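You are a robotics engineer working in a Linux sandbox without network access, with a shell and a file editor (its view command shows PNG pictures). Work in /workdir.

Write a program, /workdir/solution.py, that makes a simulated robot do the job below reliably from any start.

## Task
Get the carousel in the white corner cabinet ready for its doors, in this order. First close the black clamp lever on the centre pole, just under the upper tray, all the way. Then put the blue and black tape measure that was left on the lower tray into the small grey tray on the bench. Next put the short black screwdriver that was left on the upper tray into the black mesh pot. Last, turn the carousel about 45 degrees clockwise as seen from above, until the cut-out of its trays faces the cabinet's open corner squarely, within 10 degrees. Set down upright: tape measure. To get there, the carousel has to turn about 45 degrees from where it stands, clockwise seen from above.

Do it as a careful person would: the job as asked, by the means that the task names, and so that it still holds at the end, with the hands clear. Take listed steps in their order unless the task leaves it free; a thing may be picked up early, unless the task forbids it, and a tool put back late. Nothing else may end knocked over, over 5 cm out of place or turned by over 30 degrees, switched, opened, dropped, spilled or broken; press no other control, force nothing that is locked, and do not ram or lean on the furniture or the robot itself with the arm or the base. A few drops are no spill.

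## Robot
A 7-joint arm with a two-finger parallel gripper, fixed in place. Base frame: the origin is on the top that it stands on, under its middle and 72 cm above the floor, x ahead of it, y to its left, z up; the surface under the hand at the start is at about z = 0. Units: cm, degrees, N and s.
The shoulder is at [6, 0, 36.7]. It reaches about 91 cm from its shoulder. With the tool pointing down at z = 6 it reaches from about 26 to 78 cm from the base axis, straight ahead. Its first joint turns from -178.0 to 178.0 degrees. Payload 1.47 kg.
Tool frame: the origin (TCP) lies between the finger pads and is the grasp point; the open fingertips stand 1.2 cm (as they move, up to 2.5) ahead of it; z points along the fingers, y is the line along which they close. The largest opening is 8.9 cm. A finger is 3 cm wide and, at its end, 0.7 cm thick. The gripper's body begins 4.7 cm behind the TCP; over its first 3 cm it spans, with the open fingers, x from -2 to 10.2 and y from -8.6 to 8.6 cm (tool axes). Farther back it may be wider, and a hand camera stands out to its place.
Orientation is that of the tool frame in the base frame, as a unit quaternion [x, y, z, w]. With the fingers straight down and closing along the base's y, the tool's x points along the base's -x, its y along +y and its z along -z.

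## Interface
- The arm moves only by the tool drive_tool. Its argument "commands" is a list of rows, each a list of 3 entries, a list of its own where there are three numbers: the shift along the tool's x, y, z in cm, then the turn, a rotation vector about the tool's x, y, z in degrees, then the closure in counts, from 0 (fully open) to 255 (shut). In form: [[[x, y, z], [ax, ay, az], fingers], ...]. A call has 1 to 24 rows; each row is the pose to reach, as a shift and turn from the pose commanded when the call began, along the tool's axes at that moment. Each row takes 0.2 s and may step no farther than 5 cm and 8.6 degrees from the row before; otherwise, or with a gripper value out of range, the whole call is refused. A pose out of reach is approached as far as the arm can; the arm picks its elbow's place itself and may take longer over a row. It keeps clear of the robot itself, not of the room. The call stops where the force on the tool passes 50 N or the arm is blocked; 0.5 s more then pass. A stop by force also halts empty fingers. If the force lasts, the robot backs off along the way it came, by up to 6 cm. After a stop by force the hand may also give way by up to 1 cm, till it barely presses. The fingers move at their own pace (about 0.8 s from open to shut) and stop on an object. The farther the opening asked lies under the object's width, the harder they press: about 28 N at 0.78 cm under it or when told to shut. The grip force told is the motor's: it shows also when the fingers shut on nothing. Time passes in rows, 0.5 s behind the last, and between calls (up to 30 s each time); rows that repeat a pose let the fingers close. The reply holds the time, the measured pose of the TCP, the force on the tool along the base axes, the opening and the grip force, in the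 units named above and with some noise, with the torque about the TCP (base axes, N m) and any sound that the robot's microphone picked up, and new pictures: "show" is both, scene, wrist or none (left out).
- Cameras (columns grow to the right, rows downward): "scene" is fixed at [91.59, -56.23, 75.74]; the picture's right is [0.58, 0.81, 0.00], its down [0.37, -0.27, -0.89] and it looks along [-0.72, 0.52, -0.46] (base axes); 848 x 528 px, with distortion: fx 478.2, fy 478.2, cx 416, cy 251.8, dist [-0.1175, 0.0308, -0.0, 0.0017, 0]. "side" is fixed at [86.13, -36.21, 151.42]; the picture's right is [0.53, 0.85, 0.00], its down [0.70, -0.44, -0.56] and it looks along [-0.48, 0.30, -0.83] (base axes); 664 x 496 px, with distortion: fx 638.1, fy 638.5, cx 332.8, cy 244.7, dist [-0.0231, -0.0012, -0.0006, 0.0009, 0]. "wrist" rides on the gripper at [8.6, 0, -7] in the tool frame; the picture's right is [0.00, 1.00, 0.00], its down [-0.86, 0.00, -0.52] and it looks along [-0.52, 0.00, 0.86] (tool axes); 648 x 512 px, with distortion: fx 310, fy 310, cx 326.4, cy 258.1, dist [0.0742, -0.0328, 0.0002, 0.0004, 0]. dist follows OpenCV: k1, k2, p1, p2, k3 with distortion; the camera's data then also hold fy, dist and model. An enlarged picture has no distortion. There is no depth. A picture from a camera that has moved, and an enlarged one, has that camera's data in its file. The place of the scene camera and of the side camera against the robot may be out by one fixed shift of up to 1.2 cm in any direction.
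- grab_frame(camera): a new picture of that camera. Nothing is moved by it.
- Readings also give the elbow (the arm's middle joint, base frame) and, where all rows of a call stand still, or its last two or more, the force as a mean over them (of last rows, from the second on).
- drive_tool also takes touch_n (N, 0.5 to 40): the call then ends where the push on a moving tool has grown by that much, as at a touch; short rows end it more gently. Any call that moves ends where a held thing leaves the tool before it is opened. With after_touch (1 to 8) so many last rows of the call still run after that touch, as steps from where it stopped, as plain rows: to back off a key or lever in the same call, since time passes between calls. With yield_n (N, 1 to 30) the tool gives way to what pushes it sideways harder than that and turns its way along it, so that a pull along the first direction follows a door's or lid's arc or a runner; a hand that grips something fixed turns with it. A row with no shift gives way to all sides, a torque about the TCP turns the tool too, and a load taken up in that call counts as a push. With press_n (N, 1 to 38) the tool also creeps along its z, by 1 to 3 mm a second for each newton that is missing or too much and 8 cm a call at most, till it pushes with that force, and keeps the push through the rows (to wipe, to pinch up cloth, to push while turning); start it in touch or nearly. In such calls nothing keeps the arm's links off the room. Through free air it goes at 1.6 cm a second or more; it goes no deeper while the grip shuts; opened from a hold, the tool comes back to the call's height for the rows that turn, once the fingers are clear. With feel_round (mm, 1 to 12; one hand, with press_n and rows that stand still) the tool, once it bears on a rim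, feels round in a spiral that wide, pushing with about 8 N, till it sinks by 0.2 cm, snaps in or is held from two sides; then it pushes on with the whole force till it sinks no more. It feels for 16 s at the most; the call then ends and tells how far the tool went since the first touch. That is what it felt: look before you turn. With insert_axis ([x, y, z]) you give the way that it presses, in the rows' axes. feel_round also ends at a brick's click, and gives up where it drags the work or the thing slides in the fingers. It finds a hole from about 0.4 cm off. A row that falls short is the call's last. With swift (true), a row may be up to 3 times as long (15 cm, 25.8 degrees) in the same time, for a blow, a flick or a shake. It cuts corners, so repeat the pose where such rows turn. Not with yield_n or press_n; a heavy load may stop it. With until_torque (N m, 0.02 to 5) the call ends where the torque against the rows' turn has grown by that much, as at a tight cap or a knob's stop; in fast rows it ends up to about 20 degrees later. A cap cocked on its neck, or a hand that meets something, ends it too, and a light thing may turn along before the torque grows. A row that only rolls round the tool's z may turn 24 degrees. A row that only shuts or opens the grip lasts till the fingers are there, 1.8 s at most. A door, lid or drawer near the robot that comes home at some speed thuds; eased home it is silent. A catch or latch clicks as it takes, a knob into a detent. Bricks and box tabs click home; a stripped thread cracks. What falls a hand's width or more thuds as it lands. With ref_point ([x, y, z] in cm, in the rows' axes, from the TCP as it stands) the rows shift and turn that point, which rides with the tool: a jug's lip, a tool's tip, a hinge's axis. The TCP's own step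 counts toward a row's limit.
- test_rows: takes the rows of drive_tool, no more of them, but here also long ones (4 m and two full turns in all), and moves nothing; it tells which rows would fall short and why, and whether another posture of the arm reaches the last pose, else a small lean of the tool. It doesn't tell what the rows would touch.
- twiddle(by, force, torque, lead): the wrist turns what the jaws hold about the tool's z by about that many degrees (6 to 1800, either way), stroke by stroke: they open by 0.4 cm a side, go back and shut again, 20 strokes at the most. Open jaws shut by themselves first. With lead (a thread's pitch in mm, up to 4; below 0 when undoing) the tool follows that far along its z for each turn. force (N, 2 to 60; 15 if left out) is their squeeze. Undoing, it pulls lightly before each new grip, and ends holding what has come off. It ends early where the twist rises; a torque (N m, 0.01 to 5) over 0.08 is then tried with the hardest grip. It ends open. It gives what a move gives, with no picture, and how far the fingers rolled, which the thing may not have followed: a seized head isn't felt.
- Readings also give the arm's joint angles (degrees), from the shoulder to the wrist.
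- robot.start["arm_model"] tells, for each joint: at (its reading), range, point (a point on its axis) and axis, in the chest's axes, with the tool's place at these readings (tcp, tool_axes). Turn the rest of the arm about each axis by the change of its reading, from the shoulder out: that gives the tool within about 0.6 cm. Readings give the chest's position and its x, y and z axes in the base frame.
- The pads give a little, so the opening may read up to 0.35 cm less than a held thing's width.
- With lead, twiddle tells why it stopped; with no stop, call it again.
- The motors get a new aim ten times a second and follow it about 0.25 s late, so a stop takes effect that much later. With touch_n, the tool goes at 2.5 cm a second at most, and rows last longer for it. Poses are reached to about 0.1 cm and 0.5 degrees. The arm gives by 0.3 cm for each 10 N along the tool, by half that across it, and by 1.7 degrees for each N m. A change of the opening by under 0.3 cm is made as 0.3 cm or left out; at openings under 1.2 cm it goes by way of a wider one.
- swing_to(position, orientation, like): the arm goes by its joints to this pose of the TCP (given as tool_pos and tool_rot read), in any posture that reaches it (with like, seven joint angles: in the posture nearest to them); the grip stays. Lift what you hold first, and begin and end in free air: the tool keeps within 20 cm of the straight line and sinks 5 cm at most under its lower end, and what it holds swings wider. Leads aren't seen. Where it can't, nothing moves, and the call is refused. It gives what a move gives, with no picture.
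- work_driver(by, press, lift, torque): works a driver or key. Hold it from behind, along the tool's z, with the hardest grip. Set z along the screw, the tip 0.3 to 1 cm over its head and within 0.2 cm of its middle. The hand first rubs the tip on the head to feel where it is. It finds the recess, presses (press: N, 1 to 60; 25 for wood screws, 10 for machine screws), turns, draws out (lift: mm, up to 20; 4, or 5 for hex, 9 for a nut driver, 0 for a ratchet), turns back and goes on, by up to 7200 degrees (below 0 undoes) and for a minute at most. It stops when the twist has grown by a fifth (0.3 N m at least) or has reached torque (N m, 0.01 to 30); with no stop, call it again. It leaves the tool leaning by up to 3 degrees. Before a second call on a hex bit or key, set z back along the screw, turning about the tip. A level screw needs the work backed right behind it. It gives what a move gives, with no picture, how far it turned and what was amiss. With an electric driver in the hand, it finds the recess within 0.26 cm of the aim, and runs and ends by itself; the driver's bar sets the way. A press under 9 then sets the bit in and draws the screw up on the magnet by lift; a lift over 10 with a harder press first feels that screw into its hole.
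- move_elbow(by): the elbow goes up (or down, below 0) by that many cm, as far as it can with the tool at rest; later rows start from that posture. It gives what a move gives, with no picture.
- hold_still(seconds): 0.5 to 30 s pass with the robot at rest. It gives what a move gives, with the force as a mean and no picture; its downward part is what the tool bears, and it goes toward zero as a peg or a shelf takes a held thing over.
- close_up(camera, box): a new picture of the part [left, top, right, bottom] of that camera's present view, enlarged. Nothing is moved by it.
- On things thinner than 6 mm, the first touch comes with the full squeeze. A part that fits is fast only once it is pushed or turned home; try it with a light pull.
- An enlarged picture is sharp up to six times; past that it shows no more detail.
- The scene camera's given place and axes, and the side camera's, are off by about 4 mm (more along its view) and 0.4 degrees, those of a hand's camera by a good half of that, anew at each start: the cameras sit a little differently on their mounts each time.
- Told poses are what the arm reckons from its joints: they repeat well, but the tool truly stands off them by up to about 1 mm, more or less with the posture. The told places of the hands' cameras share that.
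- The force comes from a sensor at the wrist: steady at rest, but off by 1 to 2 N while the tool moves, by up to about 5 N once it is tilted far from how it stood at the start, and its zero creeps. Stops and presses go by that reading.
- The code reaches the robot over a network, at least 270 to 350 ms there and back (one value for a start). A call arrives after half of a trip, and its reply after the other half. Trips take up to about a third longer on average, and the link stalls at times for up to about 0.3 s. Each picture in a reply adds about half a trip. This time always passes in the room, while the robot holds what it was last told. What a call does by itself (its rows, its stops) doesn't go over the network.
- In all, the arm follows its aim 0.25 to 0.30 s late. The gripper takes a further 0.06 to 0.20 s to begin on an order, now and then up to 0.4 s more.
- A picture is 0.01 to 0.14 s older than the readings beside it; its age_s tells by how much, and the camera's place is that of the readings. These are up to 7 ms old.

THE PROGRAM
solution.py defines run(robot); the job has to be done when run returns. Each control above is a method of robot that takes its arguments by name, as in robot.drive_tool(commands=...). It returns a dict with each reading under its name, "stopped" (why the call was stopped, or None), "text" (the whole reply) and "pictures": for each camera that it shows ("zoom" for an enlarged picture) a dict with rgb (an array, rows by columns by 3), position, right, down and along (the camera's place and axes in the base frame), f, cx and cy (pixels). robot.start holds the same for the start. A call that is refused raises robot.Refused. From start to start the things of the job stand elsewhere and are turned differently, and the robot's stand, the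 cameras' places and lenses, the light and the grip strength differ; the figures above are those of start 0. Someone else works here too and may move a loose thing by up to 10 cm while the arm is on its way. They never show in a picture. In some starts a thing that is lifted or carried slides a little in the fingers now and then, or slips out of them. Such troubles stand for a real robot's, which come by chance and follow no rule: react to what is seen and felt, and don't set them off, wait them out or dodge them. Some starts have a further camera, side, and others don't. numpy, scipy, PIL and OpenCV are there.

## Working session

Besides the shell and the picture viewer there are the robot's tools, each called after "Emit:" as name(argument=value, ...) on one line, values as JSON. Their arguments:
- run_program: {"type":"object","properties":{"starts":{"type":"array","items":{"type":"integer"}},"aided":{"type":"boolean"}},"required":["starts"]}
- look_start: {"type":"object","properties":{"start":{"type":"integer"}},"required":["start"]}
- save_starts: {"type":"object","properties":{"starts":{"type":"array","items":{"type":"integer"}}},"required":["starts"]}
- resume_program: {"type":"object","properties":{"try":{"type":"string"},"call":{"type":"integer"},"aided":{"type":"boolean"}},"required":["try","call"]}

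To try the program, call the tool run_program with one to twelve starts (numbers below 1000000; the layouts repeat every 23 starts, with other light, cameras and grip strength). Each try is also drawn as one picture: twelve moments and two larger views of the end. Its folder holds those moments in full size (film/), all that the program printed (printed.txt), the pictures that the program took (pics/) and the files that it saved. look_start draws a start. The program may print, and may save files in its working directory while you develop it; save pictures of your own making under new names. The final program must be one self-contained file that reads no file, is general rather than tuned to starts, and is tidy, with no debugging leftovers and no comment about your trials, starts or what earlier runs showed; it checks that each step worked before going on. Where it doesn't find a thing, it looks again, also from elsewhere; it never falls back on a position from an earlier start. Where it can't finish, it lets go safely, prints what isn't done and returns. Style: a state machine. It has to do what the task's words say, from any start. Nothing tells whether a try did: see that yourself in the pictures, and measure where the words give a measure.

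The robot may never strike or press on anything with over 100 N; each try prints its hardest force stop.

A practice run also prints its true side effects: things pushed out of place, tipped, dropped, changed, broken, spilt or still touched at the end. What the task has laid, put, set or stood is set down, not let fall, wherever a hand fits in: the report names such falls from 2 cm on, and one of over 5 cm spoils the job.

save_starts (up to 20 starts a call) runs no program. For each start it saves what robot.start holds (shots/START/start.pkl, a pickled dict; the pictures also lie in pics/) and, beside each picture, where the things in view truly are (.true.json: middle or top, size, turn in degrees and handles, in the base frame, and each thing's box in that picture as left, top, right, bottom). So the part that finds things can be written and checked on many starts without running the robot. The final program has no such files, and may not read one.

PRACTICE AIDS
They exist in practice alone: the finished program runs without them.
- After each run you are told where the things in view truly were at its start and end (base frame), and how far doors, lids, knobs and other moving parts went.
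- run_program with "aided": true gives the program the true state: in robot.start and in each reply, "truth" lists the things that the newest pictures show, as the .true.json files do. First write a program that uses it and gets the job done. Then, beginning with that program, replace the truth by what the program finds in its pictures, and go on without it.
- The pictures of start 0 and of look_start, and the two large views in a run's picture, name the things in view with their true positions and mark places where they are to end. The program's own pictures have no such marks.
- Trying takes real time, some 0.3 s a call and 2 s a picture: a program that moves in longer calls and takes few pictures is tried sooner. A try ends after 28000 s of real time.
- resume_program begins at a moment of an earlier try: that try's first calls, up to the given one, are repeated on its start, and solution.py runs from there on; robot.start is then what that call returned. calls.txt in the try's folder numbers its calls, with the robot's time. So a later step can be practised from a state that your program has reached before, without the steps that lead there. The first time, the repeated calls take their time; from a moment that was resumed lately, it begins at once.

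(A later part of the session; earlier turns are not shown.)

```bash
cd /workdir; cat src/c_plan.py src/d_vision.py
```

```text
# ---------------------------------------------------------------- planning

class Room:
    """What the arm has to keep clear of. Things are named so that a step can leave some out."""

    def __init__(self):
        self.cabinet = None
        self.turn = 0.0
        self.lever_opening = LEVER_TRAVEL
        self.things = {}

    @property
    def carousel(self):
        return self.cabinet @ flat_frame(0, 0, self.turn)

    def over_bench(self, points):
        """How far points lie inside the bench's front edge."""
        return BENCH_EDGE - to_local(self.cabinet, points) @ heading(-45)

    def level_under(self, point):
        """Height of the surface under a point; minus infinity off the bench."""
        on_tray = outside_rail(to_local(self.carousel, point)) < 0
        in_bench = to_local(self.cabinet, point) @ rot(Z, -45)
        levels = [(UPPER_TRAY, on_tray), (LOWER_TRAY, on_tray),
                  (STAND_HIGH[2], box_distance(point * [1, 1, 0], STAND_LOW, STAND_HIGH) <= 0),
                  (DOOR_TOP, box_distance(in_bench * [1, 1, 0], *BENCH_CLUTTER[0]) <= 0),
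                  (0.0, self.over_bench(point) > 0)]
        return next((level for level, under in levels if under and level < point[2]), -np.inf)

    def distance(self, points, without=()):
        c = to_local(self.cabinet, points)
        mirrored = np.stack([c[..., 0], np.abs(c[..., 1]), c[..., 2]], -1) @ rot(Z, -45)
        bench = c @ rot(Z, -45)
        parts = [
            c[..., 2],
            box_distance(points, STAND_LOW, STAND_HIGH),
            post_distance(points, *MAST, 3.0, 0, 92),
            post_distance(points, MAST[0] + 4, MAST[1] - 1, 8.0, 76, 92),
            box_distance(mirrored, (PANEL_BACK, PANEL_INNER, 0), (PANEL_FRONT, PANEL_OUTER, PANEL_TOP)),
            box_distance(mirrored, (PANEL_BACK, -3, 82), (PANEL_FRONT, PANEL_OUTER, PANEL_TOP)),
            box_distance(mirrored, (PANEL_BACK, -3, 0), (PANEL_FRONT, PANEL_OUTER, 2.5)),
            post_distance(c, 0, 0, 27, 77.5, PANEL_TOP),
            post_distance(c, 0, 0, 3.2, 70, PANEL_TOP)]
        parts += [box_distance(bench, low, high) for low, high in BENCH_CLUTTER]
        if "hub" not in without:
            parts += [post_distance(c, 0, 0, POLE_RADIUS + 0.1, 0, PANEL_TOP),
                      post_distance(c, 0, 0, 3.6, 29, 39), post_distance(c, 0, 0, 6.0, 32, 39),
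                      post_distance(c, 0, 0, 8.6, 34, 39)]
        t = to_local(self.carousel, points)
        out, z = outside_rail(t), t[..., 2]
        for level in (LOWER_TRAY, UPPER_TRAY):
            parts += [beyond(out - TRAY_LIP, np.maximum(level - TRAY_DEPTH - z, z - level)),
                      beyond(np.abs(out), np.maximum(level - z, z - level - RAIL_HEIGHT)) - 0.35]
        if "lever" not in without:
            spine = lever_points(LEVER_SPINE, self.lever_opening)
            parts += [rod_distance(t, a, b, 1.0) for a, b in zip(spine, spine[1:])]
        parts += [SOLIDS[name](to_local(pose, points)) for name, pose in self.things.items() if name not in without]
        return np.minimum.reduce(parts)


class Arm:
    """Kinematics, from the robot's own arm model. All methods take stacks of postures."""

    def __init__(self, start):
        model = start["arm_model"]
        points, axes = np.array(model["point"], float), unit(model["axis"])
        tcp, tool = np.array(model["tcp"], float), np.array(model["tool_axes"], float).T
        for i in range(7):
            back = rot(axes[i], -model["at"][i])
            points[i + 1:] = (points[i + 1:] - points[i]) @ back.T + points[i]
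            axes[i + 1:] = axes[i + 1:] @ back.T
            tcp, tool = back @ (tcp - points[i]) + points[i], back @ tool
        chest = np.array(start["chest position"], float)
        self.points, self.axes = points + chest, axes
        self.tool = frame(tcp + chest, Rotation.from_matrix(tool).as_matrix())
        self.low, self.high = np.array(model["range"], float).T + [[4], [-4]]

    def links(self, q):
        q = np.atleast_2d(q)
        joints = np.tile(np.eye(4), (7, len(q), 1, 1))
        for i in range(7):
            turn = rot(self.axes[i], q[:, i])
            joints[i, :, :3, :3], joints[i, :, :3, 3] = turn, self.points[i] - turn @ self.points[i]
            if i:
                joints[i] = joints[i - 1] @ joints[i]
        return joints

    def pose(self, q):
        return self.links(q)[6] @ self.tool

    def reach(self, poses, seeds, rounds=40):
        """Postures near the seeds that reach the poses, and which of them do."""
        q = np.array(np.atleast_2d(seeds), float)
        poses = np.broadcast_to(poses, (len(q), 4, 4))
        left = np.arange(len(q))
        for _ in range(rounds):
            links = self.links(q[left])
            tool, goal = links[6] @ self.tool, poses[left]
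            spin = Rotation.from_matrix(goal[:, :3, :3] @ tool[:, :3, :3].transpose(0, 2, 1)).as_rotvec()
            error = np.hstack([goal[:, :3, 3] - tool[:, :3, 3], 25 * spin])
            size = np.linalg.norm(error, axis=1)
            axes = np.einsum("knij,kj->nki", links[..., :3, :3], self.axes)
            at = np.einsum("knij,kj->nki", links[..., :3, :3], self.points) + links[..., :3, 3].transpose(1, 0, 2)
            jacobian = np.concatenate([np.cross(axes, tool[:, None, :3, 3] - at), 25 * axes], 2)
            normal = jacobian.transpose(0, 2, 1) @ jacobian + (0.5 + size)[:, None, None] * np.eye(6)
            step = np.degrees(jacobian @ np.linalg.solve(normal, error[..., None]))[..., 0]
            step *= np.minimum(1, 30 / (np.abs(step).max(1, keepdims=True) + 1e-9))
            q[left] = np.clip(q[left] + step, self.low, self.high)
            left = left[size > 0.03]
            if not len(left):
                break
        reached = np.ones(len(q), bool)
        reached[left] = False
        return q, reached


class Planner:
    """Finds postures and joint paths that keep the arm, the hand and its load in free air."""

    ARM_MARGIN, BODY_MARGIN = 1.5, 0.5
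    JOINT_WEIGHT = np.array([1.2, 1.2, 1.0, 1.0, 0.6, 0.6, 0.3])

    def __init__(self, arm, room):
        self.arm, self.room = arm, room
        self.random = np.random.default_rng(0)
        self.link = LINK_BALLS[:, 0].astype(int)
        z = LINK_BALLS[:, 3]
        self.folding = np.nonzero((self.link[:, None] <= 1) & (z[None] > 78) & (z[None] - z[:, None] > 33))

    def hand_balls(self, opening, load):
        body = BODY_BALLS + [0, 0, 0, self.BODY_MARGIN]
        return np.vstack([body, finger_balls(opening)] + ([] if load is None else [load]))

    def hand_gaps(self, poses, opening, load=None, without=()):
        balls, poses = self.hand_balls(opening, load), np.asarray(poses)
        points = balls[:, :3] @ poses[..., :3, :3].swapaxes(-1, -2) + poses[..., None, :3, 3]
        return self.room.distance(points, without) - balls[:, 3]

    def arm_gaps(self, links, opening, load=None):
        """Room left round the links, and between the robot's own parts."""
        own = links[self.link]
        points = (np.einsum("knij,kj->kni", own[..., :3, :3], LINK_BALLS[:, 1:4]) + own[..., :3, 3]).swapaxes(0, 1)
        radius, moving, inner = LINK_BALLS[:, 4], self.link > 0, self.link <= 3
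        gaps = [self.room.distance(points[:, moving]) - radius[moving] - self.ARM_MARGIN]
        i, j = self.folding
        gaps.append(np.linalg.norm(points[:, i] - points[:, j], axis=-1) - radius[i] - radius[j] - 1.0)
        tool = links[6] @ self.arm.tool
        balls = self.hand_balls(opening, load)
        balls = balls[(balls[:, 3] > 0.7) & (balls[:, 2] > -12)]
        local = (points[:, inner] - tool[:, None, :3, 3]) @ tool[:, :3, :3]
        square = (local ** 2).sum(-1)[..., None] + (balls[:, :3] ** 2).sum(-1) - 2 * local @ balls[:, :3].T
        gaps.append((np.sqrt(np.maximum(square, 0)) - balls[:, 3]).min(-1) - radius[inner] - 1.5)
        return np.hstack(gaps)

    def gaps(self, q, opening, load=None):
        """All the gaps of a posture on the move: above whatever lies about, and a load over the bench."""
        links = self.arm.links(q)
        tool, balls = links[6] @ self.arm.tool, self.hand_balls(opening, load)
        lowest = (tool[:, 2, :3] @ balls[:, :3].T + tool[:, 2, 3:] - balls[:, 3]).min(1, keepdims=True)
        gaps = [self.arm_gaps(links, opening, load), self.hand_gaps(tool, opening, load), lowest - CLUTTER_TOP]
        if load is not None:
            gaps.append(self.room.over_bench(tool[:, None, :3, 3]) - 2)
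        return np.hstack(gaps)

    def hand_clearance(self, poses, opening, load=None, without=()):
        return self.hand_gaps(poses, opening, load, without).min(-1)

    def arm_clearance(self, q, opening, load=None):
        return self.arm_gaps(self.arm.links(q), opening, load).min(1)

    def effort(self, a, b):
        return np.linalg.norm((a - b) * self.JOINT_WEIGHT, axis=-1)

    def follow(self, q, courses, opening, load=None):
        """Drive postures along their courses as the arm would: last postures and least clearance."""
        least = self.arm_clearance(q, opening, load)
        for poses in np.swapaxes(courses, 0, 1):
            after, reached = self.arm.reach(poses, q, 10)
            limits = np.minimum(after - self.arm.low, self.arm.high - after).min(1) / 2 - 0.5
            least = np.minimum.reduce([least, self.arm_clearance(after, opening, load), limits])
            least[~reached | (np.abs(after - q).max(1) > 25)] = -9
            q = after
        return q, least

    def ranked(self, courses, merits, near, opening, load=None):
        """Ways to drive the courses (rows of tool poses), best first: course index, first and last posture."""
        order, ways = np.argsort(-np.asarray(merits)), []
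        for batch in np.split(order, range(32, len(order), 32))[:8] if len(order) else []:
            q, index = self.postures(np.asarray(courses)[batch, 0], near, opening, load, max(20, 400 // len(batch)))
            if len(q):
                last, room = self.follow(q, np.asarray(courses)[batch[index], 1:], opening, load)
                worth = np.asarray(merits)[batch[index]] + np.minimum(room, 2.5) - self.effort(q, near) / 50
                ways += [way[1:] for way in zip(room, worth, batch[index], q, last) if way[0] > 0]
            if len({way[1] for way in ways}) >= 8:
                break
        distinct = []
        for _, i, first, last in sorted(ways, key=lambda way: -way[0]):
            if len(distinct) < 12 and all(i != j or self.effort(first, q) > 40 for j, q, _ in distinct):
                distinct.append((i, first, last))
        return distinct

    def postures(self, poses, near, opening, load=None, tries=24):
        """Postures that reach the poses with the links clear, and the index of each one's pose."""
        poses = np.asarray(poses).reshape(-1, 4, 4)
        index = np.repeat(np.arange(len(poses)), tries)
        wrist = poses[index, :3, 3] - 24 * poses[index, :3, 2] - self.arm.points[0]
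        seeds = self.random.uniform([-70, -30, -110, 30, -170, -60, -170], [70, 100, 110, 160, 170, 150, 170],
                                    (len(index), 7))
        seeds[:, 0] += bearing(wrist.T)
        seeds[::6] = near + self.random.normal(0, 15, seeds[::6].shape)
        seeds[::tries] = near
        q, good = self.arm.reach(poses[index], np.clip(seeds, self.arm.low, self.arm.high))
        good &= (np.abs(q[:, 0]) < 150) & (np.abs(q[:, 2]) < 140) & (q[:, 1] > -60) & (q[:, 3] > 22)
        q, index = q[good], index[good]
        good = self.arm_clearance(q, opening, load) > 0 if len(q) else []
        return q[good], index[good]


class PathSearch:
    """Looks for joint waypoints from a posture to any of some goals: first a free way, then a roomy one."""

    LEAST, COMFORT, SPACING = 0.5, 3.0, 3.5

    def __init__(self, planner, start, goals, opening, load):
        self.effort, self.random, self.arm = planner.effort, planner.random, planner.arm
        self.weight = planner.JOINT_WEIGHT
        self.gaps = lambda q: planner.gaps(q, opening, load)
        self.ends = np.array([start, *goals], float)
        self.spare = self.gaps(self.ends).min(1) - 0.1

    def slack(self, q, margin):
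        """Clearance beyond a margin that tapers towards tight ends."""
        needed = np.minimum(margin, (self.spare + 0.04 * self.effort(q[:, None], self.ends)).min(1))
        return self.gaps(q).min(1) - needed

    def line(self, a, b):
        return np.linspace(a, b, int(self.effort(a, b) / 1.2) + 3)[1:]

    def is_free(self, a, b, margin):
        line = self.line(a, b)
        return self.slack(line[::4], margin).min() >= 0 and self.slack(line, margin).min() >= 0

    def find(self, rounds):
        for goal in self.ends[1:5]:
            if self.is_free(self.ends[0], goal, self.COMFORT - 0.5):
                return [self.ends[0], goal]
        way = self.connect(rounds)
        if way is None:
            return None
        way = self.straighten(way, np.full(len(way), self.LEAST))
        band = self.relax(way)
        if band is None:
            return way
        return self.straighten(band, np.minimum(0.8 * self.gaps(band).min(1), self.COMFORT - 0.6))

    def crawl(self, q, target, steps):
        """Go towards a target, sliding along what is in the way. Returns the postures passed."""
        passed = []
        for _ in range(steps):
            line = self.line(q, target)[:40]
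            free = np.append(self.slack(line, self.LEAST) >= 0, False).argmin()
            if free > 2 or free == len(line):
                q = line[free - 1]
            else:
                towards = unit((target - q) * self.weight)
                moves = 3.0 * unit(towards + self.random.normal(0, 0.8, (30, 7))) / self.weight
                tries = np.clip(q + moves, self.arm.low, self.arm.high)
                slack = self.slack(np.vstack([tries, (q + tries) / 2]), self.LEAST).reshape(2, -1).min(0)
                gain = self.effort(q, target) - self.effort(tries, target)
                gain = np.where(slack >= 0, gain + 2 * np.minimum(slack, 0.8), -9)
                if gain.max() < 0.8:
                    break
                q = tries[gain.argmax()]
            passed.append(q)
            if self.effort(q, target) < 1e-6:
                break
        return passed

    def connect(self, rounds):
        """Grow random trees from the start and from the goals until they meet."""
        nodes = [[self.ends[0]], list(self.ends[1:])]
        parents = [[None] * len(roots) for roots in nodes]

        def grow(side, target, steps):
            i = int(np.argmin(self.effort(np.array(nodes[side]), target)))
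            for q in self.crawl(nodes[side][i], target, steps):
                nodes[side].append(q)
                parents[side].append(i)
                i = len(nodes[side]) - 1
            return i

        def branch(side, i):
            while i is not None:
                yield nodes[side][i]
                i = parents[side][i]

        for k in range(rounds):
            side, tips = k % 2, [0, 0]
            middle = self.ends[0] + self.random.uniform() * (self.random.choice(self.ends[1:]) - self.ends[0])
            target = middle + self.random.normal(0, self.random.uniform(0, 20 + k), 7)
            tips[side] = grow(side, np.clip(target, self.arm.low, self.arm.high), 10)
            tips[1 - side] = grow(1 - side, nodes[side][tips[side]], 25)
            if self.effort(nodes[0][tips[0]], nodes[1][tips[1]]) < 1e-6:
                return list(branch(0, tips[0]))[::-1] + list(branch(1, tips[1]))[1:]
        return None

    def straighten(self, way, margins):
        """Leave out the waypoints that are not needed to keep the margins."""
        short, i = [way[0]], 0
        while i < len(way) - 1:
            for j in range(len(way) - 1, i, -1):
                line = self.line(way[i], way[j])
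                needed = np.interp(np.linspace(i, j, len(line) + 1)[1:], np.arange(len(way)), margins)
                if j == i + 1 or all(self.slack(line[::n], needed[::n]).min() >= 0 for n in (6, 1)):
                    break
            short.append(way[j])
            i = j
        return short

    def relax(self, way):
        """Treat the way as an elastic band that obstacles push away; returns its roomiest free state."""
        probes = np.vstack([np.zeros(7), 0.3 * np.diag(1 / self.weight)])
        band, best, least_cost = np.array(way), None, np.inf
        for _ in range(45):
            along = np.append(0, np.cumsum(self.effort(band[1:], band[:-1])))
            even = np.linspace(0, along[-1], int(along[-1] / self.SPACING) + 3)
            band = np.column_stack([np.interp(even, along, joint) for joint in band.T])
            room = self.gaps(band).min(1)
            cost = len(band) + (np.maximum(self.COMFORT - room, 0) ** 2).sum()
            if cost < least_cost and self.slack((band[1:] + band[:-1]) / 2, self.LEAST - 0.2).min() >= 0:
                best, least_cost = band.copy(), cost
            tension = np.clip(0.2 * room[1:-1, None] - 0.1, 0.02, 0.5)
            band[1:-1] += tension * (band[2:] + band[:-2] - 2 * band[1:-1])
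            tight = 1 + np.nonzero(room[1:-1] < self.COMFORT)[0]
            if len(tight):
                gaps = self.gaps((band[tight, None] + probes).reshape(-1, 7)).reshape(len(tight), 8, -1)
                soft = -0.3 * np.log(np.exp(-gaps / 0.3).sum(-1))
                slope = (soft[:, 1:] - soft[:, :1]) / 0.3
                tangent = unit((band[tight + 1] - band[tight - 1]) * self.weight)
                slope -= tangent * (slope * tangent).sum(1, keepdims=True)
                push = np.clip(0.15 * (self.COMFORT - room[tight, None]), 0, 0.3)
                step = slope * push / ((slope ** 2).sum(1, keepdims=True) + 0.05) / self.weight
                band[tight] = np.clip(band[tight] + step, self.arm.low, self.arm.high)
        return best


# ---------------------------------------------------------------- seeing

class View:
    """A picture with its camera."""

    def __init__(self, picture):
        self.rgb = np.asarray(picture["rgb"], np.float32)
        self.gray = self.rgb.mean(2)
        self.pose = frame(picture["position"], np.column_stack([picture[k] for k in ("right", "down", "along")]))
        self.eye, self.f = self.pose[:3, 3], picture["f"]
        self.scale = np.array([self.f, picture.get("fy", self.f)])
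        self.centre = np.array([picture["cx"], picture["cy"]])
        self.dist = np.array(picture.get("dist", np.zeros(5)), float)

    def depth(self, points):
        return (points - self.eye) @ self.pose[:3, 2]

    def project(self, points):
        """Pixels of points; those behind the camera land far outside the picture."""
        p = to_local(self.pose, points)
        depth = np.maximum(p[..., 2], 1e-3)
        x, y = p[..., 0] / depth, p[..., 1] / depth
        k1, k2, p1, p2, k3 = self.dist
        r2 = np.minimum(x * x + y * y, 2.2)
        gain = 1 + r2 * (k1 + r2 * (k2 + r2 * k3))
        xy = np.clip(x * y, -2, 2)
        bent = np.stack([x * gain + 2 * p1 * xy + p2 * (r2 + 2 * np.minimum(x * x, 2)),
                         y * gain + 2 * p2 * xy + p1 * (r2 + 2 * np.minimum(y * y, 2))], -1)
        return np.clip(bent * self.scale + self.centre, -9000, 9000)

    def inside(self, pixels, border=2):
        return ((pixels >= border) & (pixels < np.array(self.gray.shape[::-1]) - 1 - border)).all(-1)

    def shows(self, points, border=2):
        return self.inside(self.project(points), border)

    def rays(self, pixels):
        matrix = np.array([[self.scale[0], 0, self.centre[0]], [0, self.scale[1], self.centre[1]], [0, 0, 1]])
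        flat = cv2.undistortPoints(np.asarray(pixels, float).reshape(-1, 1, 2), matrix, self.dist)[:, 0]
        return unit(np.column_stack([flat, np.ones(len(flat))]) @ self.pose[:3, :3].T)

    def on_level(self, pixels, z):
        rays = self.rays(pixels)
        return self.eye + rays * (z - self.eye[2]) / rays[:, 2:]
```

```bash
cd /workdir; cat src/e_motion.py src/f_work.py
```

```text
# ---------------------------------------------------------------- moving

class Setback(Exception):
    """A step did not work out; the state machine decides what follows."""


class Slipped(Setback):
    """The held thing has left the fingers."""


class Hand:
    """Moves the robot and keeps its latest readings."""

    def __init__(self, robot, planner):
        self.robot, self.planner, self.arm = robot, planner, planner.arm
        self.counts, self.load = 0, None
        self.note(robot.start)
        wrist = robot.start["pictures"]["wrist"]
        self.camera = np.linalg.inv(self.pose) @ View(wrist).pose

    def note(self, reply):
        self.reply = reply
        self.q = np.array(reply["joint angles"], float)
        self.pose = frame(reply["tool_pos"], Rotation.from_quat(reply["tool_rot"]).as_matrix())
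        self.opening = reply["grip_width"]
        self.force = np.array(reply["contact_force"], float)
        if self.load is not None and self.opening < 0.12:
            self.load = None
            raise Slipped("the held thing left the fingers")
        return reply["stopped"]

    def look(self, camera="wrist"):
        return View(self.robot.grab_frame(camera=camera)["pictures"][camera])

    def zoom(self, view, point, radius, camera="wrist"):
        """An enlarged picture of a ball round a point; the view itself if that is out of it."""
        middle, depth = view.project(point), view.depth(point)
        if not view.shows(point):
            return view
        size = np.array(view.gray.shape[::-1])
        half = np.clip(view.f * radius / depth / size[1], 1 / 12, 0.5) * size
        middle = np.clip(middle, half, size - half)
        box = [int(v) for v in (*(middle - half), *(middle + half))]
        return View(self.robot.close_up(camera=camera, box=box)["pictures"]["zoom"])

    def set_opening(self, opening):
        self.counts = int(np.clip(round(255 * (1 - opening / FULL_OPENING)), 0, 255))
        self.note(self.robot.drive_tool(commands=[[[0, 0, 0], [0, 0, 0], self.counts]]))

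    def drive(self, poses, step=1.5, **options):
        """Drive the tool straight from pose to pose. Returns why it was stopped, or None."""
        rows = [p for a, b in zip([self.pose, *poses], poses) for p in between(a, b, step, 4 * step)]
        for i in range(0, len(rows), 23):
            commands = [[*(v.tolist() for v in offset(self.pose, p)), self.counts] for p in rows[i:i + 23]]
            try:
                stopped = self.note(self.robot.drive_tool(commands=commands + commands[-1:], **options))
            except self.robot.Refused as refusal:
                raise Setback(f"a move was refused: {refusal}") from refusal
            if stopped:
                return stopped
        return None

    def swing(self, way):
        """Go along joint waypoints. Returns False if the arm strayed from them."""
        for a, b in zip(way, way[1:]):
            for q in self.legs(a, b):
                pose = self.arm.pose(q)[0]
                try:
                    stopped = self.note(self.robot.swing_to(
                        position=pose[:3, 3].tolist(), like=q.tolist(),
                        orientation=Rotation.from_matrix(pose[:3, :3]).as_quat().tolist()))
                except self.robot.Refused as refusal:
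                    raise Setback(f"a swing was refused: {refusal}") from refusal
                if stopped:
                    raise Setback(f"a swing was stopped: {stopped}")
                if self.planner.effort(self.q, q) > 12 and q is not way[-1]:
                    return False
        return True

    def legs(self, a, b):
        """Split a joint move into legs on which the tool stays near the straight line."""
        tcp = self.arm.pose(np.linspace(a, b, 7))[:, :3, 3]
        bulge = np.linalg.norm(tcp - np.linspace(tcp[0], tcp[-1], 7), axis=1).max()
        if bulge < 4 and self.planner.effort(a, b) < 70:
            return [b]
        return self.legs(a, (a + b) / 2) + self.legs((a + b) / 2, b)

    def go(self, postures):
        """Move to one of the postures by a free path; returns its index."""
        for _ in range(4):
            way = PathSearch(self.planner, self.q, postures, self.opening, self.load).find(120)
            if way is None:
                break
            if self.swing(way):
                return int(np.argmin(self.planner.effort(np.array(postures), way[-1])))
        raise Setback("no free path was found")

    def go_to_any(self, poses):
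        """Move to whichever of the tool poses is easiest to reach, and open an empty hand there."""
        poses = np.array(poses)
        opening = FULL_OPENING if self.load is None else self.opening
        room = self.planner.hand_clearance(poses, opening, self.load)
        good = room > 1.5
        ways = self.planner.ranked(poses[good, None], np.minimum(room[good], 3), self.q, opening, self.load)
        if not ways:
            raise Setback("no posture reaches the place")
        self.go([first for _, first, _ in ways[:6]])
        if self.load is None and self.counts:
            self.set_opening(FULL_OPENING)

    def look_from(self, eyes, target):
        """Point the wrist camera at the target from one of the places and take a picture."""
        cameras = [tool_frame(eye, target - eye, np.cross(target - eye, X + 0.3 * Y + 0.1 * Z)) for eye in eyes]
        self.go_to_any([camera @ flat_frame(0, 0, roll) @ np.linalg.inv(self.camera)
                        for camera in cameras for roll in range(0, 360, 30)])
        return self.look()


# ---------------------------------------------------------------- grasps and places
# A grasp is the tool's pose in the frame of the thing that it holds.

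Grasp = namedtuple("Grasp", "tool width merit twist flat", defaults=(0, False))
RECEPTACLE = {"tape": "bin", "driver": "pot"}
RELEASE_GAP = {"tape": 1.4, "driver": 1.0}
HOVER = {"tape": 9.0, "driver": 12.5}


def tape_grasps():
    """Grasps across the tape measure's width, which also turn it into line, or across its length."""
    kinds = ((Y, 3.2, 2.0, (0.6, 1.7), (0, -11, 11, -22, 22, -33, 33)), (X, 7.0, 0.0, (-0.2, 0.7), (0,)))
    for closing, width, merit, heights, twists in kinds:
        for angle, height, sign, twist, flat in itertools.product(
                np.arange(-135, 136, 7.5), heights, (1, -1), twists, (False, True)):
            along = rot(closing, angle) @ -Z
            yield Grasp(tool_frame(height * Z - 0.9 * along, along, sign * closing), width,
                        merit - 0.3 * height - 0.1 * abs(twist) - 0.1 * flat, twist, flat)


def driver_grasp(lean, x, width, merit, side=1):
    """A grasp on the lying screwdriver with the fingers' corners just off the ground; leaning to its tip is positive."""
    along = rot(Y, lean) @ -Z
    sin, cos = np.abs(along[[0, 2]])
    return Grasp(tool_frame([x, 0, 2.5 * cos + 1.5 * sin + 0.45 - DRIVER_RADIUS], along, side * Y), width, merit)


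def shaft_grasps():
    """The hand leans over the tip and holds the shaft, so that the handle can go down into the pot."""
    for lean, side in itertools.product((30, 37, 44, 51), (1, -1)):
        x = 1.0 + 2.5 * np.sin(np.radians(lean)) + 1.5 * np.cos(np.radians(lean))
        yield driver_grasp(lean, x, SHAFT_WIDTH, -abs(lean - 44) / 20, side)


def handle_grasps():
    for lean, side in itertools.product(range(-45, 46, 15), (1, -1)):
        yield driver_grasp(lean, -3.0 + 0.8 * np.sin(np.radians(lean)), HANDLE_WIDTH, -abs(lean) / 40, side)


def pick_course(pose, grasp):
    """Tool poses from where the hand takes its last look, through the grasp, to where the thing is lifted."""
    tool = frame(pose[:3, 3], rot(Z, grasp.twist) @ pose[:3, :3]) @ grasp.tool
    back = -tool[:3, 2] * [1, 1, 0.3 if grasp.flat else 1]
    lift = max(1.5, CLUTTER_TOP + 5.5 - tool[2, 3])
    return [shifted(tool, by * back) for by in (8, 5, 2.5, 0)] + [shifted(tool, up * Z) for up in (lift / 2, lift)]


def place_course(goal, height):
    height = max(height, 2.0, CLUTTER_TOP + 5.5 - goal[2, 3])
    return [shifted(goal, share * height * Z) for share in (1, 0.75, 0.5, 0.25, 0)]


def tape_places(bin_pose):
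    """Upright poses of the tape measure in the grey tray, each with its merit."""
    for yaw, x, y in itertools.product(range(0, 360, 15), (-1.5, 0, 1.5), (-2.5, 0, 2.5)):
        yield bin_pose @ flat_frame(x, y, yaw, BIN_FLOOR + TAPE_HALF_HEIGHT), -0.1 * np.hypot(x, y)


def driver_places(pot_pose):
    """Poses of the screwdriver in the pot, on its handle's end and leaning a little, each with its merit."""
    for yaw, lean, out in itertools.product(range(0, 360, 30), (10, 16, 22, 28), np.arange(0, 2.1, 0.3)):
        axes = rot(Y, lean - 90)
        end = -out * X + (POT_FLOOR + 0.3 + 1.2 * np.sin(np.radians(lean))) * Z
        yield pot_pose @ flat_frame(0, 0, yaw) @ frame(end + DRIVER_TIP * axes[:, 0], axes), 0.0


def carried(name, grasp):
    """The balls that cover a held thing, in the tool frame."""
    balls = LOAD_BALLS[name]
    return np.column_stack([to_local(grasp, balls[:, :3]), balls[:, 3]])


def lever_course(carousel, side, pitch):
    """Tool poses that sweep the lever shut with the edge of the closed fingers."""
    outward = carousel[:3, :3] @ heading(LEVER_BEARING)
    along = -rot(Z, side) @ outward * np.cos(np.radians(pitch)) - Z * np.sin(np.radians(pitch))
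    closing = np.cross(along, rot(Z, side - 90) @ outward)
    contact = [lever_points([12.9, 27.85], opening) for opening in (92, 80, 68, 56, 44, 32, 20, 10, 0)]
    return [tool_frame(p + 1.5 * outward + 0.8 * Z, along, closing) for p in to_base(carousel, contact)]


def turning_course(cabinet, first, last, radius, flip, lean):
    """Tool poses that come down astride the upper tray's rail and take it round."""
    along = rot(Y, lean) @ -Z
    astride = flat_frame(0, 0, -45) @ tool_frame([radius, RAIL_EDGE, UPPER_TRAY + RAIL_HEIGHT + 0.6], along, flip * Y)
    poses = [cabinet @ flat_frame(0, 0, turn) @ astride for turn in np.linspace(first, last, 10)]
    return [shifted(poses[0], 6 * Z), shifted(poses[0], 3 * Z), *poses, shifted(poses[-1], 3 * Z),
            shifted(poses[-1], 6 * Z)]


class Strategist:
    """Chooses grasps and places that the arm can reach with room to spare."""

    def __init__(self, planner):
        self.planner, self.room = planner, planner.room

    @staticmethod
    def gape(grasp):
        return min(max(grasp.width, 2.0) + 3.0 + abs(grasp.twist) / 12, FULL_OPENING)

    def picks(self, name, grasps, near):
        """Ways to pick the thing up, best first: the grasp, the first and the last posture."""
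        pose = self.room.things[name]
        grasps = [g for g in grasps if (pose @ g.tool)[2, 2] < -0.15]
        courses = np.array([pick_course(pose, g) for g in grasps])
        gapes, room = np.array([self.gape(g) for g in grasps]), np.zeros(len(grasps))
        for gape, width in {(self.gape(g), g.width) for g in grasps}:
            some = gapes == gape
            room[some] = np.minimum(self.planner.hand_clearance(courses[some, :4], gape).min(1),
                                    self.planner.hand_clearance(courses[some, 3], width, None, [name]))
        good = np.nonzero(room > 0.15)[0]
        merits = [grasps[i].merit + 2 * min(room[i], 0.8) for i in good]
        return [(grasps[good[i]], first, last)
                for i, first, last in self.planner.ranked(courses[good], merits, near, FULL_OPENING)]

    def places(self, name, goals, grasp, near, staged):
        """Ways to set the held thing down at one of the goals, best first: tool pose and first posture."""
        load, width = carried(name, grasp.tool), grasp.width
        tools = np.array([goal @ grasp.tool for goal, _ in goals])
        ways_in = [self.planner.hand_clearance(frame(up * Z) @ tools, width, load, [name]) for up in (1.0, 4.0)]
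        room = np.minimum.reduce([self.planner.hand_clearance(tools, width + RELEASE_GAP[name], None, [name]), *ways_in])
        good = np.nonzero(room > 0.05)[0]
        merits = [goals[i][1] + 6 * min(room[i], 1.0) for i in good]
        courses = [place_course(tools[i], 0 if staged else HOVER[name]) for i in good]
        return [(tools[good[i]], first) for i, first, _ in self.planner.ranked(courses, merits, near, width, load)]

    def stages(self, name):
        """Places near the thing, on what it rests on, from which it can be picked up in the usual way."""
        pose = self.room.things[name]
        usual = driver_grasp(44, 3.8, 0, 0, -1).tool if name == "driver" else tool_frame(Z, rot(Y, 52) @ -Z, -Y)
        half_height = DRIVER_RADIUS if name == "driver" else TAPE_HALF_HEIGHT
        level = self.room.level_under(pose[:3, 3])
        ahead = bearing(self.room.cabinet[:3, 0]) + 10 if level > DOOR_TOP else bearing(pose[:3, 3])
        turns = range(-40, 41, 10) if level > DOOR_TOP else range(0, 360, 30)
        for x, y, turn in itertools.product(range(-12, 13, 4), range(-12, 13, 4), turns):
            goal = flat_frame(pose[0, 3] + x, pose[1, 3] + y, ahead + turn, level + half_height)
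            around = goal[:3, 3] + arc(7, 0, 330, 12)
            if all(self.room.level_under(p) == level for p in around):
                room = self.planner.hand_clearance(goal @ usual, FULL_OPENING, None, [name])
                if room > 0.3:
                    yield goal, -0.05 * np.hypot(x, y) - 0.02 * abs(turn) * (level > DOOR_TOP)

    def transfer(self, name, near):
        """A grasp, a posture to begin it from, and whether the thing first has to be laid better."""
        direct = list(tape_grasps() if name == "tape" else shaft_grasps())
        rough = direct if name == "tape" else list(handle_grasps())
        for grasps, staged in ((direct, False), (rough, True)):
            goals = self.goals(name, staged)
            for grasp, first, last in self.picks(name, grasps, near) if goals else []:
                ways = self.places(name, goals, grasp, last, staged)
                if ways and self.connected(name, grasp, last, [q for _, q in ways]):
                    return grasp, first, staged
        raise Setback(f"no way was found to move the {name}")

    def goals(self, name, staged):
        if staged:
            return list(self.stages(name))
        return list((tape_places if name == "tape" else driver_places)(self.room.things[RECEPTACLE[name]]))

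    def connected(self, name, grasp, start, goals):
        pose = self.room.things.pop(name)
        search = PathSearch(self.planner, start, goals, grasp.width, carried(name, grasp.tool))
        found = search.connect(40) is not None
        self.room.things[name] = pose
        return found
```

```bash
cd /workdir; cat src/h_job.py dev/dbg.py dev/aid.py dev/e4.py dev/mk.sh
```

```text
# ---------------------------------------------------------------- the job

class Job:
    """The state machine. Each state is a method that returns the next state."""

    TRIES = 8
    WORDS = {"lever": "closing the clamp lever", "tape": "putting the tape measure into the grey tray",
             "driver": "putting the screwdriver into the pot", "turn": "turning the carousel square"}

    def __init__(self, robot):
        self.room = Room()
        self.planner = Planner(Arm(robot.start), self.room)
        self.hand = Hand(robot, self.planner)
        self.eyes = Eyes(self.hand)
        self.strategist = Strategist(self.planner)
        self.to_do = list(self.WORDS)
        self.grasp, self.staged = None, False

    @property
    def step(self):
        return self.to_do[0]

    def run(self):
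        state, visits = self.survey, Counter()
        while state:
            key = (state.__name__, *self.to_do[:1])
            visits[key] += 1
            if visits[key] > self.TRIES:
                return self.give_up()
            print(*key)
            try:
                state = state()
            except Slipped as setback:
                print("  setback:", setback)
                state = self.pick
            except Setback as setback:
                print("  setback:", setback)
        print("The job is done.")

    def next_step(self):
        if not self.to_do:
            return None
        return {"lever": self.close_lever, "turn": self.turn_carousel}.get(self.step, self.pick)

    def finish_step(self):
        self.to_do.pop(0)
        return self.next_step()

    def survey(self):
        self.eyes.locate_cabinet()
        for name in ("driver", "pot", "bin", "tape"):
            self.eyes.find(name)
        return self.check_lever

    def close_lever(self):
        hand = self.hand
        hand.set_opening(0)
        courses = np.array([lever_course(self.room.carousel, side, pitch)
                            for side in (90, 80, 70, 60, 50) for pitch in (-8, 0, 8, 16)])
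        room = np.minimum(self.planner.hand_clearance(courses[:, 0], 0),
                          self.planner.hand_clearance(courses, 0, None, ["lever", "hub"]).min(1))
        good = np.nonzero(room > 0.5)[0]
        ways = self.planner.ranked(courses[good], np.minimum(room[good], 2) - good // 4 * 0.3, hand.q, 0)
        if not ways:
            raise Setback("the lever is out of reach")
        course = courses[good[ways[hand.go([first for _, first, _ in ways[:5]])][0]]]
        inward = unit((self.room.cabinet[:3, 3] - course[-1, :3, 3]) * [1, 1, 0])
        hand.drive(course[1:-1], step=0.6, touch_n=35)
        hand.drive([course[-1], shifted(course[-1], 1.2 * inward)], step=0.25, touch_n=25)
        hand.drive([shifted(course[-1], -4 * inward)])
        self.room.lever_opening = 0.0
        return self.check_lever

    def check_lever(self):
        self.eyes.measure_lever()
        return self.finish_step() if self.room.lever_opening < 4 else self.close_lever

    def pick(self):
        name, hand = self.step, self.hand
        planned = self.eyes.find(name)
        grasp, first, self.staged = self.strategist.transfer(name, hand.q)
        print("  grasp", grasp.width, grasp.twist, grasp.flat, np.round(np.degrees(np.arccos(-(planned @ grasp.tool)[2, 2]))), self.staged)
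        self.goals = self.strategist.goals(name, self.staged)
        hand.set_opening(self.strategist.gape(grasp))
        hand.go([first])
        pose = self.eyes.confirm(name)
        if not alike(pose, planned):
            raise Setback(f"the {name} has been moved")
        course = pick_course(pose, grasp)
        stopped = hand.drive(course[:4], touch_n=7)
        if stopped and np.linalg.norm(offset(hand.pose, course[3])[0]) > 0.8:
            hand.drive(course[:1])
            raise Setback("the hand met something on its way in")
        hand.set_opening(0)
        if abs(hand.opening - grasp.width) > 0.7:
            hand.set_opening(self.strategist.gape(grasp))
            hand.drive(course[:1])
            raise Setback(f"the fingers did not close on the {name} as expected")
        self.grasp, hand.load = grasp, carried(name, grasp.tool)
        del self.room.things[name]
        hand.drive(course[-1:])
        return self.place

    def place(self):
        name, hand = self.step, self.hand
        goals = self.goals if self.staged else self.strategist.goals(name, False)
        ways = self.strategist.places(name, goals, self.grasp, hand.q, self.staged)
        if not ways:
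            raise Setback(f"no way was found to set the {name} down")
        goal = ways[hand.go([first for _, first in ways])][0]
        if not self.staged:
            planned = self.room.things[RECEPTACLE[name]]
            pose = self.eyes.confirm(RECEPTACLE[name])
            if not alike(pose, planned):
                raise Setback(f"the {RECEPTACLE[name]} has been moved")
            goal = pose @ np.linalg.inv(planned) @ goal
        above = frame([*goal[:2, 3], hand.pose[2, 3]], goal[:3, :3])
        hand.drive([above])
        hand.drive([shifted(goal, 1.2 * Z)], touch_n=4)
        hand.drive([shifted(goal, -1.0 * Z)], step=0.15, touch_n=2.5)
        self.room.things[name] = hand.pose @ np.linalg.inv(self.grasp.tool)
        hand.load = None
        hand.set_opening(self.grasp.width + RELEASE_GAP[name])
        hand.drive([backed_off(hand.pose, 1.0 * (name == "tape")), above])
        return self.pick if self.staged else self.check_placed

    def check_placed(self):
        return self.finish_step() if self.eyes.is_placed(self.step) else self.pick

    def turn_carousel(self):
        hand, turn = self.hand, self.room.turn
        courses = np.array([turning_course(self.room.cabinet, turn, -0.7 * np.sign(turn), radius, flip, lean)
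                            for radius in (29, 26, 32, 23) for flip in (1, -1) for lean in (0, 15, 30)])
        hand.set_opening(4.0)
        room = self.planner.hand_clearance(courses[:, [0, -1]], 4.0).min(1)
        good = np.nonzero(room > 1)[0]
        ways = self.planner.ranked(courses[good], -0.2 * (good // 6 + good % 3), hand.q, 4.0)
        if not ways:
            raise Setback("the carousel's rail is out of reach")
        course = courses[good[ways[hand.go([first for _, first, _ in ways[:5]])][0]]]
        if hand.drive(course[1:3], touch_n=6):
            hand.drive(course[:1])
            return self.check_turn
        hand.set_opening(1.3)
        hand.drive(course[3:-2], step=0.6, touch_n=30)
        self.room.turn = 0.0
        hand.set_opening(4.0)
        hand.drive([shifted(hand.pose, 7 * Z)])
        return self.check_turn

    def check_turn(self):
        self.eyes.measure_turn()
        return self.finish_step() if abs(self.room.turn) < 5 else self.turn_carousel

    def give_up(self):
        print("Not done:", "; ".join(self.WORDS[step] for step in self.to_do))


def alike(a, b):
    shift, spin = offset(a, b)
    return np.linalg.norm(shift) < 1.5 and np.linalg.norm(spin) < 10


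def run(robot):
    Job(robot).run()

import pickle,time
def truth_room(robot,room):
    T={t['name']:t for t in robot.start['truth']}
    C=T['carousel'];P=np.array(C['pivot'][:2]);h=np.array(C['handles'])[:,:2].mean(0)-P
    room.cabinet=flat_frame(P[0],P[1],round((bearing(h)-C['now'])/45)*45);room.turn=C['now']
    return T
class Tap:
    """logs every call"""
    def __init__(s,robot,verbose=True): s.r=robot;s.start=robot.start;s.Refused=robot.Refused;s.log=[];s.moves=[];s.verbose=verbose;s.tag='';s.n=0
    def __getattr__(s,n):
        f=getattr(s.r,n)
        def g(**k):
            s.n+=1
            try: r=f(**k)
            except s.Refused as e: print('  #%d REFUSED'%s.n,n,e); raise
            if s.verbose:
                if n=='swing_to': print('  #%d swing'%s.n,r['t'],np.round(k['like']).astype(int).tolist(),'dev %.1f'%np.abs(np.array(r['joint angles'])-k['like']).max(),r['tool_pos'],r['grip_width'],r['contact_force'],r['stopped'] or '',[l for l in r['text'].split('\n') if 'hear' in l] or '')
                elif n in('drive_tool','hold_still'): print('  #%d'%s.n,n[:5],r['t'],len(k.get('commands',[])),r['tool_pos'],'F',r['contact_force'],'w',r['grip_width'],r['grasp_force'],(r['stopped'] or '')[:60],[l for l in r['text'].split('\n') if 'sound' in l or 'hear' in l] or '')
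            if 'tool_pos' in r: s.moves.append((s.n,n,k,{a:b for a,b in r.items() if a not in('pictures','truth')}))
            for c,p in r.get('pictures',{}).items():
                s.log.append(dict(tag=s.tag,cam=c,n=s.n,pic=p,truth=r.get('truth'),q=s.last['joint angles'],pos=s.last['tool_pos'],rot=s.last['tool_rot'],w=s.last['grip_width']) if hasattr(s,'last') else dict(tag=s.tag,cam=c,n=s.n,pic=p,truth=r.get('truth')))
            if 'tool_pos' in r: s.last=r
            return r
        return g
    def save(s): pickle.dump(s.log,open('log.pkl','wb'));pickle.dump(s.moves,open('moves.pkl','wb'))
NAMES={'tape':'tape measure','driver':'stubby screwdriver','pot':'pen pot','bin':'grey fittings tray'}
def truth_pose(t,n):
    if n=='bin': return flat_frame(*t['top'][:2],t['yaw'])
    if n=='pot': return flat_frame(*t['centre'][:2],0)
    return flat_frame(*t['centre'][:2],t['yaw'],t['centre'][2])
def truth_things(T,room):
    for n,k in NAMES.items():
        if k in T: room.things[n]=truth_pose(T[k],n)
class Eyes:
    """truth-based stand-in"""
    def __init__(s,hand): s.hand=hand;s.room=hand.planner.room;s.robot=hand.robot;s.T={t['name']:t for t in s.robot.start['truth']};s.at=None
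    def upd(s):
        for t in s.robot.log[-1]['truth'] or []: s.T[t['name']]=t
    def go(s,tag):
        C=lambda *p: to_base(s.room.cabinet,p);s.robot.tag=tag
        if s.at==(tag,s.hand.reply['t']): v=s.hand.look()
        elif tag=='upper': v=s.hand.look_from([C(42,0,72),C(42,-4,70)],C(18,-4,41))
        elif tag=='lower': v=s.hand.look_from([C(50,4,33),C(52,8,33),C(48,8,32)],C(22,-6,12))
        else:
            b=s.room.cabinet@flat_frame(0,0,-45);v=s.hand.look_from([to_base(b,[60,72,48])],to_base(b,[65,68,0]))
        s.at=(tag,s.hand.reply['t']);s.upd();return v
    def locate_cabinet(s): truth_room(s.robot,s.room)
    def take(s,v,n):
        p=s.room.things[n]=truth_pose(s.T[NAMES[n]],n);s.hand.zoom(v,p[:3,3]+(4*Z if n=='pot' else 0),{'bin':11,'pot':9}.get(n,7));print('  truth',s.T[NAMES[n]]);return p
    def find(s,n): return s.take(s.go({'tape':'lower','driver':'upper'}.get(n,'bench')),n)
    def confirm(s,n): s.robot.tag='confirm '+n;v=s.hand.look();s.upd();return s.take(v,n)
    def measure_lever(s):
        v=s.go('lower');s.hand.zoom(v,to_base(s.room.cabinet,(5,-5,30)),9);s.upd();s.room.lever_opening=s.T['tray clamp lever']['now'];print('  lever',s.room.lever_opening,s.T['carousel']['now'])
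    def measure_turn(s): s.go('upper');s.room.turn=wrap(s.T['carousel']['now']);print('  turn',s.room.turn)
    def is_placed(s,n):
        v=s.go('bench');s.take(v,n);s.take(v,RECEPTACLE[n]);return True
def run(robot):
    robot=Tap(robot)
    try: Job(robot).run()
    finally: robot.save()
class Eyes:
    """truth-based stand-in"""
    def __init__(s,hand): s.hand=hand;s.room=hand.planner.room;s.robot=hand.robot;s.T={t['name']:t for t in s.robot.start['truth']};s.at=None
    def upd(s):
        for t in s.robot.log[-1]['truth'] or []: s.T[t['name']]=t
    def go(s,tag):
        C=lambda *p: to_base(s.room.cabinet,p);s.robot.tag=tag
        if s.at==(tag,s.hand.reply['t']): v=s.hand.look()
        elif tag=='upper': v=s.hand.look_from([C(42,0,72),C(42,-4,70)],C(18,-4,41))
        elif tag=='lower': v=s.hand.look_from([C(50,4,33),C(52,8,33),C(48,8,32)],C(22,-6,12))
        else:
            b=s.room.cabinet@flat_frame(0,0,-45);v=s.hand.look_from([to_base(b,[60,72,48])],to_base(b,[65,68,0]))
        s.at=(tag,s.hand.reply['t']);s.upd();return v
    def locate_cabinet(s): truth_room(s.robot,s.room)
    def take(s,v,n):
        p=s.room.things[n]=truth_pose(s.T[NAMES[n]],n);s.hand.zoom(v,p[:3,3]+(4*Z if n=='pot' else 0),{'bin':11,'pot':9}.get(n,7));print('  truth',s.T[NAMES[n]]);return p
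    def find(s,n): return s.take(s.go({'tape':'lower','driver':'upper'}.get(n,'bench')),n)
    def confirm(s,n): s.robot.tag='confirm '+n;v=s.hand.look();s.upd();return s.take(v,n)
    def measure_lever(s):
        v=s.go('lower');s.hand.zoom(v,to_base(s.room.cabinet,(5,-5,30)),9);s.upd();s.room.lever_opening=s.T['tray clamp lever']['now'];print('  lever',s.room.lever_opening,s.T['carousel']['now'])
    def measure_turn(s): s.go('upper');s.room.turn=wrap(s.T['carousel']['now']);print('  turn',s.room.turn)
    def is_placed(s,n):
        v=s.go('bench');s.take(v,n);s.take(v,RECEPTACLE[n]);return True

def run(robot):
    robot=Tap(robot);job=Job(robot)
    try:
        T={t['name']:t for t in robot.start['truth']}
        if abs(T['tape measure']['centre'][0]-20.8)<0.05:
            job.eyes.locate_cabinet();hand=job.hand;rng=np.random.default_rng(0)
            for base in ([-15,58,125,90,-16,108,-114],[-21,61,131,84,-20,101,-107],[-49,67,136,117,-10,71,-88],[-70,91,77,98,-155,-26,-30],[-90,96,80,135,-30,64,-119]):
                base=np.array(base,float)
                for k in range(12):
                    q=base+rng.normal(0,3,7)*(k>1)
                    if job.planner.gaps(q,8.9).min()<1: continue
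                    if job.planner.effort(hand.q,q)>60: hand.go([q])
                    else: hand.swing([hand.q,q])
        else:
            job.to_do=['driver'];job.eyes.locate_cabinet();job.eyes.find('pot');job.eyes.find('bin');job.survey=job.pick;job.run()
    finally: robot.save()
#!/bin/bash
cd /workdir; cat src/[a-h]*.py dev/dbg.py dev/$1 > solution.py
```

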